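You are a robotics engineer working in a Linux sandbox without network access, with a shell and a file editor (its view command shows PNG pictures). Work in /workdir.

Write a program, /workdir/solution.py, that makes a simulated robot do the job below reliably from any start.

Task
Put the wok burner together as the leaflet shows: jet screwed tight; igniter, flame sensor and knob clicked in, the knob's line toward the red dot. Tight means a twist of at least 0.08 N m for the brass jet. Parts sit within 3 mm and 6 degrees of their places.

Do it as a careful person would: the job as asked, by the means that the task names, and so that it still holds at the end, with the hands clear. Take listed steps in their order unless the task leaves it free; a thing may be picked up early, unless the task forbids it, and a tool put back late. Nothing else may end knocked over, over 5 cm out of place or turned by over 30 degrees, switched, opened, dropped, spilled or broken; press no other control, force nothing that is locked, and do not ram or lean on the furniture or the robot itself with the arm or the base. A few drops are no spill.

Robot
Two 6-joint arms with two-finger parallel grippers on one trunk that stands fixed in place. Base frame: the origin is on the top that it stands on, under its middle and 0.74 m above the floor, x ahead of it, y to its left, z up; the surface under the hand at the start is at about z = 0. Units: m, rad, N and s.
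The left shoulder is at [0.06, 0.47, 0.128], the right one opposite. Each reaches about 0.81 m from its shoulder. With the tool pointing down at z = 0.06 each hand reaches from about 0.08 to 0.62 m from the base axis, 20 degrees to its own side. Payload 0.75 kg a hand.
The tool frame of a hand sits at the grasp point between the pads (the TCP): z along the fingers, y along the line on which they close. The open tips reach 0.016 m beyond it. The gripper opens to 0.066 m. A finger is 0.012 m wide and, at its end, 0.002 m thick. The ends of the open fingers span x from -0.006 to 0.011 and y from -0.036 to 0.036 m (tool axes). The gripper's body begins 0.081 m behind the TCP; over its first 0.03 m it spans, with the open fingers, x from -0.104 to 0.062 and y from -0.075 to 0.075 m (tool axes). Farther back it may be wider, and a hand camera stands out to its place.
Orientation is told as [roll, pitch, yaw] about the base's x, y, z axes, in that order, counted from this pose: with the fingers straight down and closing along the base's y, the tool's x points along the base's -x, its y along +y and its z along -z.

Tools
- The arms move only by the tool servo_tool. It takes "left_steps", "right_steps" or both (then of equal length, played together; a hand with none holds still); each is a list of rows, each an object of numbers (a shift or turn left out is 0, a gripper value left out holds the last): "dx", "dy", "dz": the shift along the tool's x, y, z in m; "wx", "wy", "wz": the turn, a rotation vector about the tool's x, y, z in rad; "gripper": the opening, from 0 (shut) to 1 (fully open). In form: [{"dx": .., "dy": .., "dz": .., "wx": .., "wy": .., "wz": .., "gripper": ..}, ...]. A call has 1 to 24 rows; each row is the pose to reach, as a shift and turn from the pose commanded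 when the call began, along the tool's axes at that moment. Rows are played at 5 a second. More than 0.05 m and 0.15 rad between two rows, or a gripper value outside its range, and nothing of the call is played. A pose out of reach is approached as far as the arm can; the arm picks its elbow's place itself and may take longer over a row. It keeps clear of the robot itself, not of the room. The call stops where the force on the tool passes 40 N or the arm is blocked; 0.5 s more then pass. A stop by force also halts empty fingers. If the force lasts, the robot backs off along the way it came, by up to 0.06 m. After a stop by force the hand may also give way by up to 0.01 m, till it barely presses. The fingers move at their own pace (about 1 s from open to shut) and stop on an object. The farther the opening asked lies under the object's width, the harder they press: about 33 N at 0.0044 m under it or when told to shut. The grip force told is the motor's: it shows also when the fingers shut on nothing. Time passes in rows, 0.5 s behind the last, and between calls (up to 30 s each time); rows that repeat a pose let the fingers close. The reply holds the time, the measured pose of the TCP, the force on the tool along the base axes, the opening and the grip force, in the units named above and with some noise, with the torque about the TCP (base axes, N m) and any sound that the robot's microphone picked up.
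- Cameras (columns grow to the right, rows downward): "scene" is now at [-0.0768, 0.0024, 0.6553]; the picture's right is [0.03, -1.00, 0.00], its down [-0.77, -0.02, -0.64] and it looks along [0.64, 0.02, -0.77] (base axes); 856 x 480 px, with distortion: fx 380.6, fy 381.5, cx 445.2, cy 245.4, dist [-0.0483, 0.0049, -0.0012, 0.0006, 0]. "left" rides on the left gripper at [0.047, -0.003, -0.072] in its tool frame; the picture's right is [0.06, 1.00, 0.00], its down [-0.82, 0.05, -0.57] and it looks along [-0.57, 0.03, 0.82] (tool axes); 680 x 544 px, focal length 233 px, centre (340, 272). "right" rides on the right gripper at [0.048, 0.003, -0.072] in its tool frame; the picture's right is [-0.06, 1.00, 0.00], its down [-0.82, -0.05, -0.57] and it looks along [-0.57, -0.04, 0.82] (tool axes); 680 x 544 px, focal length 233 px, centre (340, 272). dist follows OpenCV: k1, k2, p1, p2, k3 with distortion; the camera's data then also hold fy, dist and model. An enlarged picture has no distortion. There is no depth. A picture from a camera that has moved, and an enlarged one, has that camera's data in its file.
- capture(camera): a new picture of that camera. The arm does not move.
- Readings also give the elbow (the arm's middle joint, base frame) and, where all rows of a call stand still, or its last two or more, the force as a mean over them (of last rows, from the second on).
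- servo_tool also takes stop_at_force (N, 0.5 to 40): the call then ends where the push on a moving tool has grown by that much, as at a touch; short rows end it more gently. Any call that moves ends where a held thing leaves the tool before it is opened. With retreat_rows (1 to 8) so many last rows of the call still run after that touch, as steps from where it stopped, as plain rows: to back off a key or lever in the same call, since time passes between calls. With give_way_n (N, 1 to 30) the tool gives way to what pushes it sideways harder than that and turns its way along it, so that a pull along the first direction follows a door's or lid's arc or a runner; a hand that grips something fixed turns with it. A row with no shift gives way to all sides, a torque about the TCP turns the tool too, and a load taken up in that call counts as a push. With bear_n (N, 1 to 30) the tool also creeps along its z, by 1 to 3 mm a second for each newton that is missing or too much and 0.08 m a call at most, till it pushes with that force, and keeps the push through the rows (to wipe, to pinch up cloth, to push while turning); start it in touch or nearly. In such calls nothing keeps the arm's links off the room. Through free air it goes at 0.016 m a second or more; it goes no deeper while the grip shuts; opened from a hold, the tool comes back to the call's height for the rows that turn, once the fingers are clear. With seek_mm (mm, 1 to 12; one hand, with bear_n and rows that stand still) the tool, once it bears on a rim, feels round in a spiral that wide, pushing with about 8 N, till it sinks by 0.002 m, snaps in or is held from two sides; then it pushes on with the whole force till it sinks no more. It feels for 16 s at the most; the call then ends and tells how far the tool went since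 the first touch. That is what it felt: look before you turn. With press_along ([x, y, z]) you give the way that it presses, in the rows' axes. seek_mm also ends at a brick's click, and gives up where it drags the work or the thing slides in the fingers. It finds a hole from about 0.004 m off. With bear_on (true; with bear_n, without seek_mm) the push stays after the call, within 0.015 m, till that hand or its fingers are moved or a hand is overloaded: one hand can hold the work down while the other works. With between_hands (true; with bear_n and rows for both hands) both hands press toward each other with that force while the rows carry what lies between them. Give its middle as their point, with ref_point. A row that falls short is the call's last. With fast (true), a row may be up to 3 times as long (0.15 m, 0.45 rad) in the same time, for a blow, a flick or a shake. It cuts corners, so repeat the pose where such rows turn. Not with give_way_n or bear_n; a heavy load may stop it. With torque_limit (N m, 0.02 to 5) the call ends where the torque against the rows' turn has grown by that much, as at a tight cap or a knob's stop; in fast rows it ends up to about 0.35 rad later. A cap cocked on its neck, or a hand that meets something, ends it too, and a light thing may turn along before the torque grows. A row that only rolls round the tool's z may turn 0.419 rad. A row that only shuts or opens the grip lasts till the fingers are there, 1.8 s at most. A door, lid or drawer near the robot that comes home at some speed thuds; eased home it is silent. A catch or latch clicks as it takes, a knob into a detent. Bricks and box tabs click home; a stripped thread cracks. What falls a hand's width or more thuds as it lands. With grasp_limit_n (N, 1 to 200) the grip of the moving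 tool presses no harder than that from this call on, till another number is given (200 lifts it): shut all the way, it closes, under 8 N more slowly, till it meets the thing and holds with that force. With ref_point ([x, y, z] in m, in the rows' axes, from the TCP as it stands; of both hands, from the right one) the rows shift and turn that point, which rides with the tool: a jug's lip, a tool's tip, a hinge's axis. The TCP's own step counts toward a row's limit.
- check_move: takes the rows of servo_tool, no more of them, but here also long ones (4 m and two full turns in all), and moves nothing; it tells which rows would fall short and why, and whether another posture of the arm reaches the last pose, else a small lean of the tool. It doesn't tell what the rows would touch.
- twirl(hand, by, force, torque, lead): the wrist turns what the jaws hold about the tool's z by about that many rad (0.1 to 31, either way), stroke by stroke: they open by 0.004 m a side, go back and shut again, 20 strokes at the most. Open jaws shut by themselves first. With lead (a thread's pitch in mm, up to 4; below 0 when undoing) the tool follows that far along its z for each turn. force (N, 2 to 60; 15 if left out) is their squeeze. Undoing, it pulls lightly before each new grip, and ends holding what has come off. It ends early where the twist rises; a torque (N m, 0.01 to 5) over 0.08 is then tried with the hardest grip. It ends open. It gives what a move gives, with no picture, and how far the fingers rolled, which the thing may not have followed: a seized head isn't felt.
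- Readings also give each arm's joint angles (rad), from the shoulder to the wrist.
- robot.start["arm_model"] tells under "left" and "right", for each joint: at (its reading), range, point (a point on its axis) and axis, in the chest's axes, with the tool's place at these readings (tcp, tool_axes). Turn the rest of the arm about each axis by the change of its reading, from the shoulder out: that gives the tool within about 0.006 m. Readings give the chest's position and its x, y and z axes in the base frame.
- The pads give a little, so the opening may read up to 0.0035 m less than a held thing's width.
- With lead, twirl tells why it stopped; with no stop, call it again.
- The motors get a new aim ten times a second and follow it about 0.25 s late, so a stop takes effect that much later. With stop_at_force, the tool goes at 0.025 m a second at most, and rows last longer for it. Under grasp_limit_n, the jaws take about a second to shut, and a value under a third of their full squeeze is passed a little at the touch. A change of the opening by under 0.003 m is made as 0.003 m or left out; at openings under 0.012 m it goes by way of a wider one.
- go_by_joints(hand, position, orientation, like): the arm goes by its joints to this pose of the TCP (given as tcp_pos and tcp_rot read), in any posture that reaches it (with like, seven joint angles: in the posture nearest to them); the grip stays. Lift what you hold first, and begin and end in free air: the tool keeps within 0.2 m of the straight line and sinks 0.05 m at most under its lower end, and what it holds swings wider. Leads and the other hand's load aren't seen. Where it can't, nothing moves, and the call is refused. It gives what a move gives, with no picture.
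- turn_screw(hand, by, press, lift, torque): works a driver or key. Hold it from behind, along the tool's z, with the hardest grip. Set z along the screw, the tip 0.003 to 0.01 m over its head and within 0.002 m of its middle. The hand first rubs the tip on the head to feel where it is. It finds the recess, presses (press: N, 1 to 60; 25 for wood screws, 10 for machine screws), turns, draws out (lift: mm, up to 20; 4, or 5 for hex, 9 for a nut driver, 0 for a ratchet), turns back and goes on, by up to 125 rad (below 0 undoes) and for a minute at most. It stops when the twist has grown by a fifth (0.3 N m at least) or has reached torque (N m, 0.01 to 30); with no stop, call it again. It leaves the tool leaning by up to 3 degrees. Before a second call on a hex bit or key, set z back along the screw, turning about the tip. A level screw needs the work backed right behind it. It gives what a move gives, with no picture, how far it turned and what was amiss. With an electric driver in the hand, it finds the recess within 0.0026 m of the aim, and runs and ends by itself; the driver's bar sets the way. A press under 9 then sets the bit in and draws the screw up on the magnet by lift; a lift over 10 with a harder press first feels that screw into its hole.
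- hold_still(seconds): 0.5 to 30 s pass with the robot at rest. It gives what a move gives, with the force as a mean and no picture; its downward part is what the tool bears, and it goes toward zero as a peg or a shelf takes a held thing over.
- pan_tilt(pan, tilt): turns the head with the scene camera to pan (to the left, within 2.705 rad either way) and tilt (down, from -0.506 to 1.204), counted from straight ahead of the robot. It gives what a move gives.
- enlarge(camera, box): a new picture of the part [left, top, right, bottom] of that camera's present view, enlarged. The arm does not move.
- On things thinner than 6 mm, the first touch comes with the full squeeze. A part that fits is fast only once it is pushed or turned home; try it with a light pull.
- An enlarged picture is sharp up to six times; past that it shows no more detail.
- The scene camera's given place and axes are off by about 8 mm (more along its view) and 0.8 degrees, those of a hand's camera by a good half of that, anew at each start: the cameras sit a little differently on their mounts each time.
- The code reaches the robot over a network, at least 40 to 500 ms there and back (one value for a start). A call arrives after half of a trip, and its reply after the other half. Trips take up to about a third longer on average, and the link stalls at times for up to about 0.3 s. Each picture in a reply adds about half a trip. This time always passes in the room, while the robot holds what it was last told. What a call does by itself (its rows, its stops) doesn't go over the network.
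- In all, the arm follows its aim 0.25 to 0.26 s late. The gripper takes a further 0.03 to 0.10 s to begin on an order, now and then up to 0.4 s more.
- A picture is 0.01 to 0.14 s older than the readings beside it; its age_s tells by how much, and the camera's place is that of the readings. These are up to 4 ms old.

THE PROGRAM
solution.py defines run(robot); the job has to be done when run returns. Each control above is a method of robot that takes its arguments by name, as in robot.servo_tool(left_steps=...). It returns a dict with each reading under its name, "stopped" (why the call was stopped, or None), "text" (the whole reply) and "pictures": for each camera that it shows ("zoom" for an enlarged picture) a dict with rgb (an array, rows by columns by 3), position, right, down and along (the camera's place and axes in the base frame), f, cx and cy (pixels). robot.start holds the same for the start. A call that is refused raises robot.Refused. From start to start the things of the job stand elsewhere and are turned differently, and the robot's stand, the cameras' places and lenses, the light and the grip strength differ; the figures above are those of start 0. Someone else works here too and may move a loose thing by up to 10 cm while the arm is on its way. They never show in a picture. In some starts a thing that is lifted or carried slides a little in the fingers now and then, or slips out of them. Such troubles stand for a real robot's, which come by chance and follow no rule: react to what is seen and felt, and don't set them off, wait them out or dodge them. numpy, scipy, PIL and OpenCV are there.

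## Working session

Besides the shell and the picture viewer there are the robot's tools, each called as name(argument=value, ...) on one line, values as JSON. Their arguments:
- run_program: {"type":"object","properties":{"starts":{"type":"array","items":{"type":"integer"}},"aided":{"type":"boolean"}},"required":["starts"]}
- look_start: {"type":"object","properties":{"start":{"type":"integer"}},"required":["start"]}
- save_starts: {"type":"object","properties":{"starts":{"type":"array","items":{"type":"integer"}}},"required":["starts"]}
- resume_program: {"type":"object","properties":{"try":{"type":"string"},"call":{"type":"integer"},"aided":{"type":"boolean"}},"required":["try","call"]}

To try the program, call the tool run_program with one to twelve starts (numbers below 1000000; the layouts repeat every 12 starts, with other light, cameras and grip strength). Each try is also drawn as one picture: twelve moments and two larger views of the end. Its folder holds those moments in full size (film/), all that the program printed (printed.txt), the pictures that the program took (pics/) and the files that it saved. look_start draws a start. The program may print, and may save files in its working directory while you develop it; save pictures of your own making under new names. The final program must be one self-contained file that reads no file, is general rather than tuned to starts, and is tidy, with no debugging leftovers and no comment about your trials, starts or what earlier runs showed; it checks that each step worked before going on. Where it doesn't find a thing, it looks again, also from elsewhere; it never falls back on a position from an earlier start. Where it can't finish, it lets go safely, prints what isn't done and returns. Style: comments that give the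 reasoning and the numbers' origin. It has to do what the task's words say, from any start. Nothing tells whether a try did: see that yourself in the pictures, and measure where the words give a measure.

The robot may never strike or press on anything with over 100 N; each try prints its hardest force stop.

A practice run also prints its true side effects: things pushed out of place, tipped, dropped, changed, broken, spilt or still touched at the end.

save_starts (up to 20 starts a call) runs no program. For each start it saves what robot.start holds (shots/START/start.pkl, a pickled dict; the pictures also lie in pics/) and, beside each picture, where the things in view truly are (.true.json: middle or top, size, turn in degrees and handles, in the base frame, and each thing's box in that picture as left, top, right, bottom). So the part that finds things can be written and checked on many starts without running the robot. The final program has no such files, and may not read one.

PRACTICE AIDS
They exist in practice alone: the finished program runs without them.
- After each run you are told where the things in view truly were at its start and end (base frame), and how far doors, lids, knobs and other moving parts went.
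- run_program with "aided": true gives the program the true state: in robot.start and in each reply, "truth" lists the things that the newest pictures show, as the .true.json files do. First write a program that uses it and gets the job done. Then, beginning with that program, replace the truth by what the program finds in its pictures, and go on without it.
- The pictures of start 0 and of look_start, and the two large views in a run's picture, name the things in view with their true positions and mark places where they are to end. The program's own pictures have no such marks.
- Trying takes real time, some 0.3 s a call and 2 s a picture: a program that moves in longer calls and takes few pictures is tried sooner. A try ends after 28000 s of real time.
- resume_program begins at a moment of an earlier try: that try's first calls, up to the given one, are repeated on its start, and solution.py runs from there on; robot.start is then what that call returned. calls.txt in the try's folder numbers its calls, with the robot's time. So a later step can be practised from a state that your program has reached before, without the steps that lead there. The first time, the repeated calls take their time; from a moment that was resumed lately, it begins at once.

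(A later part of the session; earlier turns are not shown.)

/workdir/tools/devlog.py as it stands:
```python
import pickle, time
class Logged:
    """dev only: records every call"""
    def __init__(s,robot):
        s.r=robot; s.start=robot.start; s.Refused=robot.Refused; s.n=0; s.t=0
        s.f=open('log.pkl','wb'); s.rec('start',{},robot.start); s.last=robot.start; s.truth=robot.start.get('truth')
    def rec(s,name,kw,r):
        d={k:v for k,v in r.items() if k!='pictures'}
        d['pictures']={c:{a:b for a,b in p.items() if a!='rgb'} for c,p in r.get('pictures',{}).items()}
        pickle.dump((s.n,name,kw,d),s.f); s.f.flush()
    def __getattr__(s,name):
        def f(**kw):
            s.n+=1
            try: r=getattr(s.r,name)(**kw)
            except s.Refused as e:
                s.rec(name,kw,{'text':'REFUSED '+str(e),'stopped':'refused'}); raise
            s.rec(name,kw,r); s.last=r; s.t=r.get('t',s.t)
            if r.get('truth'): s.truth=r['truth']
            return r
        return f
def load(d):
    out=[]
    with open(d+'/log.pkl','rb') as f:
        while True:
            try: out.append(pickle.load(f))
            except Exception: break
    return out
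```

run_program(starts=[182,1238,1262], aided=true)

```text
start 182: the program ran to its end; ended at 207 s after 200 calls; force stops 0; side effects: none; picture: runs/038_start182/film.png
truly, at the start (base frame, m): grey mixing tube middle [0.27, 0.202, 0.016], turned 159.0 degrees; grey burner head middle [0.428, 0.202, 0.015], turned -89.0 degrees; large brass flame ring middle [0.491, 0.367, 0.01], turned -153.0 degrees; black cover ring middle [0.268, 0.354, 0.009], turned -52.0 degrees; small brass crown middle [0.332, -0.215, 0.012], turned -89.0 degrees; black centre disc middle [0.35, -0.289, 0.01], turned -51.0 degrees; black pan support arm middle [0.461, -0.202, 0.042], turned 1.0 degrees; black pan support arm middle [0.463, -0.262, 0.042], turned 1.0 degrees; black pan support arm middle [0.464, -0.322, 0.042], turned 1.0 degrees; black pan support arm middle [0.465, -0.382, 0.042], turned 1.0 degrees; green bezel middle [0.34, -0.39, 0.014], turned -89.0 degrees; brass jet middle [0.157, -0.237, 0.0], turned 17.0 degrees; white igniter middle [0.172, -0.235, -0.003], turned 0.0 degrees; copper flame sensor middle [0.177, -0.447, -0.003], turned 48.0 degrees; black control knob middle [0.208, -0.376, 0.014], turned 116.0 degrees; steel burner base middle [0.362, -0.014, 0.035], turned -89.0 degrees
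truly, at the end (base frame, m): grey mixing tube middle [0.27, 0.202, 0.016], turned 159.0 degrees; grey burner head middle [0.428, 0.202, 0.015], turned -89.0 degrees; large brass flame ring middle [0.491, 0.367, 0.01], turned -153.0 degrees; black cover ring middle [0.268, 0.354, 0.009], turned -52.0 degrees; small brass crown middle [0.332, -0.215, 0.012], turned -89.0 degrees; black centre disc middle [0.35, -0.289, 0.01], turned -51.0 degrees; black pan support arm middle [0.461, -0.202, 0.042], turned 1.0 degrees; black pan support arm middle [0.463, -0.262, 0.042], turned 1.0 degrees; black pan support arm middle [0.464, -0.322, 0.042], turned 1.0 degrees; black pan support arm middle [0.465, -0.382, 0.042], turned 1.0 degrees; green bezel middle [0.34, -0.39, 0.014], turned -89.0 degrees; brass jet middle [0.157, -0.237, 0.0], turned 17.0 degrees; white igniter middle [0.172, -0.235, -0.003], turned 0.0 degrees; copper flame sensor middle [0.376, -0.083, 0.071], turned -87.0 degrees; black control knob middle [0.208, -0.375, 0.014], turned 116.0 degrees

start 1238: the program ran to its end; ended at 320 s after 372 calls; force stops 0; side effects: none; picture: runs/038_start1238/film.png
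truly, at the start (base frame, m): grey mixing tube middle [0.27, 0.202, 0.016], turned 159.0 degrees; grey burner head middle [0.428, 0.202, 0.015], turned -89.0 degrees; large brass flame ring middle [0.491, 0.367, 0.01], turned -153.0 degrees; black cover ring middle [0.268, 0.354, 0.009], turned -52.0 degrees; small brass crown middle [0.331, -0.215, 0.012], turned -89.0 degrees; black centre disc middle [0.35, -0.289, 0.01], turned -51.0 degrees; black pan support arm middle [0.461, -0.202, 0.042], turned 1.0 degrees; black pan support arm middle [0.463, -0.262, 0.042], turned 1.0 degrees; black pan support arm middle [0.464, -0.322, 0.042], turned 1.0 degrees; black pan support arm middle [0.465, -0.382, 0.042], turned 1.0 degrees; green bezel middle [0.34, -0.39, 0.014], turned -89.0 degrees; brass jet middle [0.157, -0.237, 0.0], turned 17.0 degrees; white igniter middle [0.172, -0.235, -0.003], turned 0.0 degrees; copper flame sensor middle [0.177, -0.447, -0.003], turned 48.0 degrees; black control knob middle [0.208, -0.376, 0.014], turned 116.0 degrees; steel burner base middle [0.362, -0.014, 0.035], turned -89.0 degrees
truly, at the end (base frame, m): grey mixing tube middle [0.27, 0.202, 0.016], turned 159.0 degrees; grey burner head middle [0.428, 0.202, 0.015], turned -89.0 degrees; large brass flame ring middle [0.491, 0.367, 0.01], turned -153.0 degrees; black cover ring middle [0.268, 0.354, 0.009], turned -52.0 degrees; small brass crown middle [0.332, -0.215, 0.012], turned -89.0 degrees; black centre disc middle [0.35, -0.289, 0.01], turned -51.0 degrees; black pan support arm middle [0.458, -0.205, 0.04], turned 1.0 degrees; black pan support arm middle [0.463, -0.262, 0.042], turned 1.0 degrees; black pan support arm middle [0.464, -0.322, 0.042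], turned 1.0 degrees; black pan support arm middle [0.465, -0.382, 0.042], turned 1.0 degrees; green bezel middle [0.34, -0.39, 0.014], turned -89.0 degrees; brass jet middle [0.157, -0.237, 0.0], turned 17.0 degrees; white igniter middle [0.172, -0.235, -0.003], turned 0.0 degrees; copper flame sensor middle [0.376, -0.083, 0.071], turned -36.0 degrees; black control knob middle [0.208, -0.376, 0.014], turned 116.0 degrees
the right arm refused: it found no way there; nothing moved; trying again
no hand can bring the flame sensor to its place; trying again
no hand can bring the flame sensor to its place; trying again

start 1262: the program ran to its end; ended at 265 s after 176 calls; force stops 0; side effects: none; picture: runs/038_start1262/film.png
truly, at the start (base frame, m): grey mixing tube middle [0.27, 0.202, 0.015], turned 159.0 degrees; grey burner head middle [0.428, 0.202, 0.014], turned -89.0 degrees; large brass flame ring middle [0.491, 0.367, 0.009], turned -153.0 degrees; black cover ring middle [0.268, 0.354, 0.008], turned -52.0 degrees; small brass crown middle [0.331, -0.215, 0.011], turned -89.0 degrees; black centre disc middle [0.35, -0.289, 0.009], turned -51.0 degrees; black pan support arm middle [0.461, -0.202, 0.041], turned 1.0 degrees; black pan support arm middle [0.463, -0.262, 0.041], turned 1.0 degrees; black pan support arm middle [0.464, -0.322, 0.041], turned 1.0 degrees; black pan support arm middle [0.465, -0.382, 0.041], turned 1.0 degrees; green bezel middle [0.34, -0.39, 0.013], turned -89.0 degrees; brass jet middle [0.157, -0.237, -0.001], turned 17.0 degrees; white igniter middle [0.172, -0.235, -0.004], turned 0.0 degrees; copper flame sensor middle [0.177, -0.447, -0.004], turned 48.0 degrees; black control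 knob middle [0.208, -0.376, 0.013], turned 116.0 degrees; steel burner base middle [0.362, -0.014, 0.034], turned -89.0 degrees
truly, at the end (base frame, m): grey mixing tube middle [0.27, 0.202, 0.015], turned 159.0 degrees; grey burner head middle [0.428, 0.202, 0.014], turned -89.0 degrees; large brass flame ring middle [0.491, 0.367, 0.009], turned -153.0 degrees; black cover ring middle [0.268, 0.354, 0.008], turned -52.0 degrees; small brass crown middle [0.332, -0.215, 0.011], turned -89.0 degrees; black centre disc middle [0.35, -0.289, 0.009], turned -51.0 degrees; black pan support arm middle [0.461, -0.202, 0.041], turned 1.0 degrees; black pan support arm middle [0.463, -0.262, 0.041], turned 1.0 degrees; black pan support arm middle [0.464, -0.322, 0.041], turned 1.0 degrees; black pan support arm middle [0.465, -0.382, 0.041], turned 1.0 degrees; green bezel middle [0.34, -0.39, 0.013], turned -89.0 degrees; brass jet middle [0.157, -0.237, -0.001], turned 17.0 degrees; white igniter middle [0.172, -0.235, -0.004], turned 0.0 degrees; copper flame sensor middle [0.376, -0.083, 0.07], turned 50.0 degrees; black control knob middle [0.208, -0.375, 0.013], turned 116.0 degrees
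```

```bash
cd /workdir && ls && ls bak && wc -l src/* && cat tools/build.sh && cat tools/sol_dev.py && cat tools/sum.sh tools/l.sh
```

```text
bak
pics
runs
shots
solution.py
src
start0
tools
solution_029.py
src_020
src_023
src_024
src_027
src_028
src_029
src_032
     7 src/_head.txt
   306 src/a_geom.py
   237 src/b_vision.py
   195 src/c_shapes.py
   439 src/d_arm.py
   426 src/e_find.py
   261 src/f_plan.py
   252 src/g_see.py
   359 src/h_work.py
    12 src/z_run.py
  2494 total
#!/bin/bash
cd /workdir; python3 - <<'P'
import glob
parts=[open('src/_head.txt').read().strip()+'\n'+open('src/a_geom.py').read().strip()]+[open(f).read().strip() for f in sorted(glob.glob('src/[b-z]_*.py'))]
open('solution.py','w').write('\n\n\n'.join(parts)+'\n')
P
exec(open('/workdir/tools/dev.py').read()); exec(open('/workdir/tools/hooks.py').read())
def run(robot):
    job=devjob(robot); D.maxtrouble=25
    try: job.work()
    except (Stop,Lost) as e: say('END',e)
#!/bin/bash
for d in ${@:-$(/workdir/tools/last.sh)}; do echo "$(basename $d): done $(grep -c DONE $d/out.txt), calls/t $(tail -1 $d/out.txt | cut -c1-10) $(grep '====' $d/out.txt | tail -1 | sed 's/.*======== //' | cut -c1-36)"; grep -h "RECOVER\| put .*!!\|survey [a-z]" $d/out.txt | sed 's/<run_path>.//; s/ [01]\.[0-9]*\/[0-9]*//g; s/; the commanded pose.*//' | cut -c1-${W:-170}; done
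#!/bin/bash
# l.sh RUN from to : compact log
awk -v a=${2:-0} -v b=${3:-99999} '$1>=a && $1<=b' /workdir/runs/$1/out.txt | grep -v "seen_at\|find_hand\|track_burner\|side_views\| put  \|take " | sed 's/([0-9.]*s)//; s/  */ /g; s/\[ /[/g; s/ \]/]/g; s/pan support/PS/; s/<run_path>.//; s/\( [01]\.[0-9]*\/[0-9]*\)*\( [01]\.[0-9]*\/[0-9]*\)/\2/' | cut -c1-${W:-170}
```

```bash
cd /workdir && cp -r src bak/src_039 && cp tools/sol_dev.py solution.py && cat tools/dev.py && cat tools/hooks.py | head -150
```

```text
import sys, json, glob, os, pickle
os.environ.setdefault("OPENBLAS_NUM_THREADS","1")
sys.path.insert(0,'/workdir/tools')
for _f in sorted(glob.glob('/workdir/src/[a-y]_*.py')):
    exec(compile(open(_f).read(),_f,'exec'))
from PIL import Image
from devlog import load
np.set_printoptions(precision=2,suppress=True,linewidth=160)
R0=np.diag([-1.,1,-1])
def pic(path):
    d=json.load(open(path[:-4]+'.json')); d['rgb']=np.array(Image.open(path).convert('RGB')); return d
def rawview(path):
    p=pic(path); v=View(p,camera_pose(p)); v.T0=v.T.copy(); v.name=path; return v
def draw(view,bodies,blockers=(),img=None,color=(0,255,0),sc=1):
    if img is None: img=cv2.resize(view.rgb,None,fx=sc,fy=sc,interpolation=cv2.INTER_CUBIC)
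    t=Trace(view,bodies,blockers,np.zeros(3))
    for u,v in (t.pixels+.5)*sc-.5:
        cv2.circle(img,(int(round(u*8)),int(round(v*8))),7,color,-1,cv2.LINE_AA,3)
    return img
def mont(ims,cols,out='/tmp/a.png',sc=1,labels=None):
    ims=[cv2.resize(i,None,fx=sc,fy=sc,interpolation=cv2.INTER_AREA) for i in ims]
    h=max(i.shape[0] for i in ims); w=max(i.shape[1] for i in ims)
    W=np.zeros((h*((len(ims)+cols-1)//cols),w*cols,3),np.uint8)
    for k,i in enumerate(ims):
        if labels: cv2.putText(i,str(labels[k]),(3,13),0,0.45,(255,255,0),1,cv2.LINE_AA)
        W[k//cols*h:k//cols*h+i.shape[0],k%cols*w:k%cols*w+i.shape[1]]=i
    Image.fromarray(W).save(out)
def tcp(r,h): return pose(r[h+'_tcp_pos'],Rotation.from_euler('xyz',r[h+'_tcp_rot']).as_matrix()@R0)
def onplane(v,px,z):
    r=v.rays(np.array(px,float)); return v.eye+r*((z-v.eye[2])/r[:,2])[:,None]
def tw(t): return np.r_[t[:3]/MM,t[3:]/DEG]
def kind_of(n):
    for k in('cover','support','base','tube','head','ring','crown','disc','bezel','jet','igniter','sensor','knob'):
        if k in n: return k
def crop(views,c,bodies,blockers=(),r=.035,n=230,color=(0,255,0)):
    v=min(views,key=lambda v:abs(v.project(c)[0]/v.size-.5).max()); px,dep=v.project(c); s=n/(2*r*v.f/dep)
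    A=np.array([[s,0,n/2-s*px[0]],[0,s,n/2-s*px[1]]]); im=cv2.warpAffine(v.rgb,A,(n,n),flags=cv2.INTER_CUBIC)
    if bodies:
        for u,w in Trace(v,bodies,blockers,c).pixels@A[:,:2].T+A[:,2]:
            if abs(u)<1e4 and abs(w)<1e4: cv2.circle(im,(int(u*8),int(w*8)),5,color,-1,cv2.LINE_AA,3)
    return im
# dev only: logs what the job sees and does
import time, traceback
from devlog import Logged
cv2.setNumThreads(1)
class Stop(BaseException): pass
D=type('D',(),{})(); D.out=None; D.job=None; D.rec=None; D.t0=time.time(); D.fits=[]; D.maxtrouble=99; D.troubles=0
def say(*a):
    print('%4d %5.0f'%(D.robot.n,D.robot.t),*a,file=D.out,flush=True)
def truth_of(part):
    ts=[t for t in (D.robot.truth or []) if kind_of(t['name'])==kind_of(part.name)]
    return min(ts,key=lambda t:length(t['centre']-part.centre)) if ts and part.T is not None else None
def vs_truth(part):
    t=truth_of(part)
    if not t or D.base is None: return ''
    e=(part.centre-D.job.eyes.bench.stands.T[:3,3])-(t['centre']-D.base)
    return 'ERR %s tilt %.0f/%d'%((e/MM).round(1),angle_between(part.T[:3,2],Z)/DEG,t['tilt'])
def badly(part):
    t=truth_of(part)
    return t and D.base is not None and length((part.centre-D.job.eyes.bench.stands.T[:3,3])-(t['centre']-D.base))>7*MM or t and abs(angle_between(part.T[:3,2],Z)/DEG-t['tilt'])>12 and not part.reversible
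def snapshot(job):
    b=job.eyes.bench
    return dict(burner=b.burner,board=b.stands.T,parts=[(p.T,p.seat and p.seat.local) for p in b.parts],head=job.eyes.head,base=D.base,
      arms=[dict({k:copy.deepcopy(v) for k,v in a.__dict__.items() if k in('q','gap','tips','aim','ways','mount','eye','parked')},errors=(a.errors.mean.copy(),a.errors.cover.copy()),lag=(a.lag.weights.mean.copy(),a.lag.weights.cover.copy()),part=a.part and b.parts.index(a.part),grip=a.grip and tuple(a.grip)) for a in job.arms])
def restore(job,s):
    e=job.eyes; b=job.bench=e.bench=Bench(s['board'],[a.foot for a in job.arms]); b.move_burner(s['burner']); e.head=s['head']; D.base=s['base']
    for p,(T,seat) in zip(b.parts,s['parts']): p.T,p.seat=T,None if seat is None else Place(b.fittings,seat)
    for a,d in zip(job.arms,s['arms']):
        d=copy.deepcopy(d); d.pop('command',0); a.errors.mean,a.errors.cover=d.pop('errors'); a.lag.weights.mean,a.lag.weights.cover=d.pop('lag')
        k,g=d.pop('part'),d.pop('grip'); a.part=None if k is None else b.parts[k]; a.grip=g and Grip(*g); a.__dict__.update(d)
    job.planner=Planner(b,job.arms,e.head[:3,3])
def hook(cls,name,after,snap=False):
    f=getattr(cls,name)
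    def g(self,*a,**k):
        n0=len(D.fits); t0=time.process_time(); D.n0=n=D.robot.n; before=snap and snapshot(D.job); r=None; err=''
        try: r=f(self,*a,**k); return r
        except Trouble as e: err=' !!'+str(e); raise
        finally:
            try:
                msg=after(self,r,*a)
                if msg is not None: say(name,msg,' '.join('%.2f/%d'%x for x in D.fits[n0:][-6:]),'(%.1fs)'%(time.process_time()-t0),err)
                if snap and D.rec:
                    P=D.job.bench.parts
                    pickle.dump((n,D.robot.n,name,[('arm',x.name) if isinstance(x,Arm) else ('part',P.index(x)) if isinstance(x,Part) else None if isinstance(x,(Leg,list,Place)) else x for x in a],before,snapshot(D.job)),D.rec); D.rec.flush()
            except Exception as e: say(name,'hook failed',repr(e),err)
    setattr(cls,name,g)
_fi=Fit.__init__
def _fit(self,*a,**k): _fi(self,*a,**k); D.fits.append((self.support,self.count))
Fit.__init__=_fit
def rel(T): return (carry(inverse(D.job.eyes.bench.burner),T[:3,3])/MM).round(1)
def legtext(P,leg,part,*a):
    if leg is None: return part.name
    tot,n,st=P.debug; out=''
    for k,(node,h,Tp,g,c) in enumerate(st):
        H=Tp@g.G
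        if k%2==0: out+=' | %s th%.0f'%(h[0].upper(),np.arctan2(-g.G[2,0],-g.G[2,2])/DEG)
        out+=' %s[lean%.0f c%.1f]'%('' if node<2 or k%2==0 else rel(Tp).round(),np.sign(-H[2,0])*np.arccos(np.clip(-H[2,2],-1,1))/DEG,c-HANDLING)
    return '%s n%d tot %.1f room %s%s'%(part.name,n,tot,((np.array(leg.grip.gaps)-leg.grip.width)/MM).round(),out)
_sa=Arm.seen_at
def _seen(self,T,cover):
    p=self.pose; _sa(self,T,cover); say('   seen_at',self.name,tw(twist_between(p,T)).round(1),'left',tw(twist_between(self.pose,T)).round(1))
Arm.seen_at=_seen
def extra(arm):
    t=[l for l in arm.reply['text'].split('\n') if l.strip() and not l.startswith(('t:','left','right','chest','head pan','stops so far'))]
    return 'F%s gap %.1f %s'%(arm.reply[arm.name+'_ft_force'],arm.gap/MM,' '.join(t))
def parttext(e,r,arm,part,*a):
    if part.T is None: return part.name+' none'
    return '%s %s at %s tilt %.1f yaw %.1f %s'%(arm.name,part.name,rel(part.T),angle_between(part.T[:3,2],Z)/DEG,wrap(bearing(part.T[:3,0])-bearing(e.bench.burner[:3,0]))/DEG,vs_truth(part))+(' inhand %s'%tw(twist_between(inverse(D.leg.grip.G),inverse(arm.grip.G))).round(1) if arm.part and D.leg else '')
def _leg(P,leg,*a): D.leg=leg; return legtext(P,leg,*a)
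D.leg=None
hook(Planner,'leg',_leg)
hook(Eyes,'find_burner',lambda e,r,*a:str(r[:3,3]))
hook(Eyes,'find_fingers',lambda e,r,arm,*a:str(tw(twist_between(inverse(arm.tips)@arm.mount,arm.eye))))
hook(Eyes,'track_burner',lambda e,r,*a:str(tw(twist_between(e.bench.stands.T,e.bench.burner)).round(1)))
hook(Eyes,'side_views',lambda e,r,*a:str(len(r)))
def _put(*a):
    if D.robot.n>getattr(D,"limit",2500): raise Stop()
    return ''
hook(Job,'put',_put)
hook(Eyes,'find_hand',lambda e,r,*a:str(r))
hook(Eyes,'survey',lambda e,r,*a:'; '.join('%s%s %s'%(p.name,'' if p.sure else '?','NONE' if p.T is None else vs_truth(p)) for p in e.bench.parts if p.seat is None and (p.T is None or badly(p) or not p.sure)))
hook(Eyes,'inspect',parttext,True); hook(Eyes,'measure',parttext,True)
for _n in('move','feel','approach'): hook(Arm,_n,lambda a,r,T,*x:'%s miss %s %s'%(a.name,tw(twist_between(T,a.pose)).round(1),extra(a)))
hook(Arm,'jaws',lambda a,r,*x:extra(a)); hook(Arm,'push',lambda a,r,f:'%.0f %s %s'%(length(f),rel(a.pose),extra(a)) if f.any() else None)
hook(Job,'travel',lambda j,r,a,T,*x:'%s miss %s'%(a.name,tw(twist_between(T,a.pose)).round(1)))
hook(Arm,'roll',lambda a,r,*x:'%s q6 %.2f tq %s gf %s %s %s'%(r,a.q[5],a.reply[a.name+'_torque'],a.reply[a.name+'_gripper_force'],rel(pose(a.roll_axis())),extra(a)))
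hook(Job,'take',lambda j,r,p,*x:p.name,True)
hook(Job,'install',lambda j,r,p,*x:'======== %s %s wall %.0f'%(p.name,'DONE' if p.seat is not None else 'FAILED',time.time()-D.t0),True)
_rec=Job.recover
def _recover(self,*a):
    if sys.exc_info()[0]: D.troubles+=1; say('RECOVER',traceback.format_exc(limit=0).strip())
    if D.troubles>D.maxtrouble: raise Stop()
    _rec(self,*a)
Job.recover=_recover
def records(d):
    out=[]
    with open(d+'/rec.pkl','rb') as f:
        while True:
            try: out.append(pickle.load(f))
            except Exception: return out
def devjob(robot,resume=None):
    D.robot=robot=Logged(robot); D.out=open('out.txt','w'); D.rec=open('rec.pkl','wb'); D.t0=time.time()
    if resume:
        d='/workdir/runs/'+resume[0]; robot.start=dict(load(d)[0][3],pictures={c:pic(d+'/pics/000_%s.png'%c) for c in('scene','left','right')})
    B=[t for t in robot.start.get('truth',[]) if 'base' in t['name']]
    D.base=np.array(B[0]['centre'])+.0125*heading((B[0]['yaw']+90)*DEG)+[0,0,.013] if B else None
    D.job=job=Job(robot)
    if resume: restore(job,[r for r in records(d) if r[0]==resume[1]][-1][4])
    return job
```

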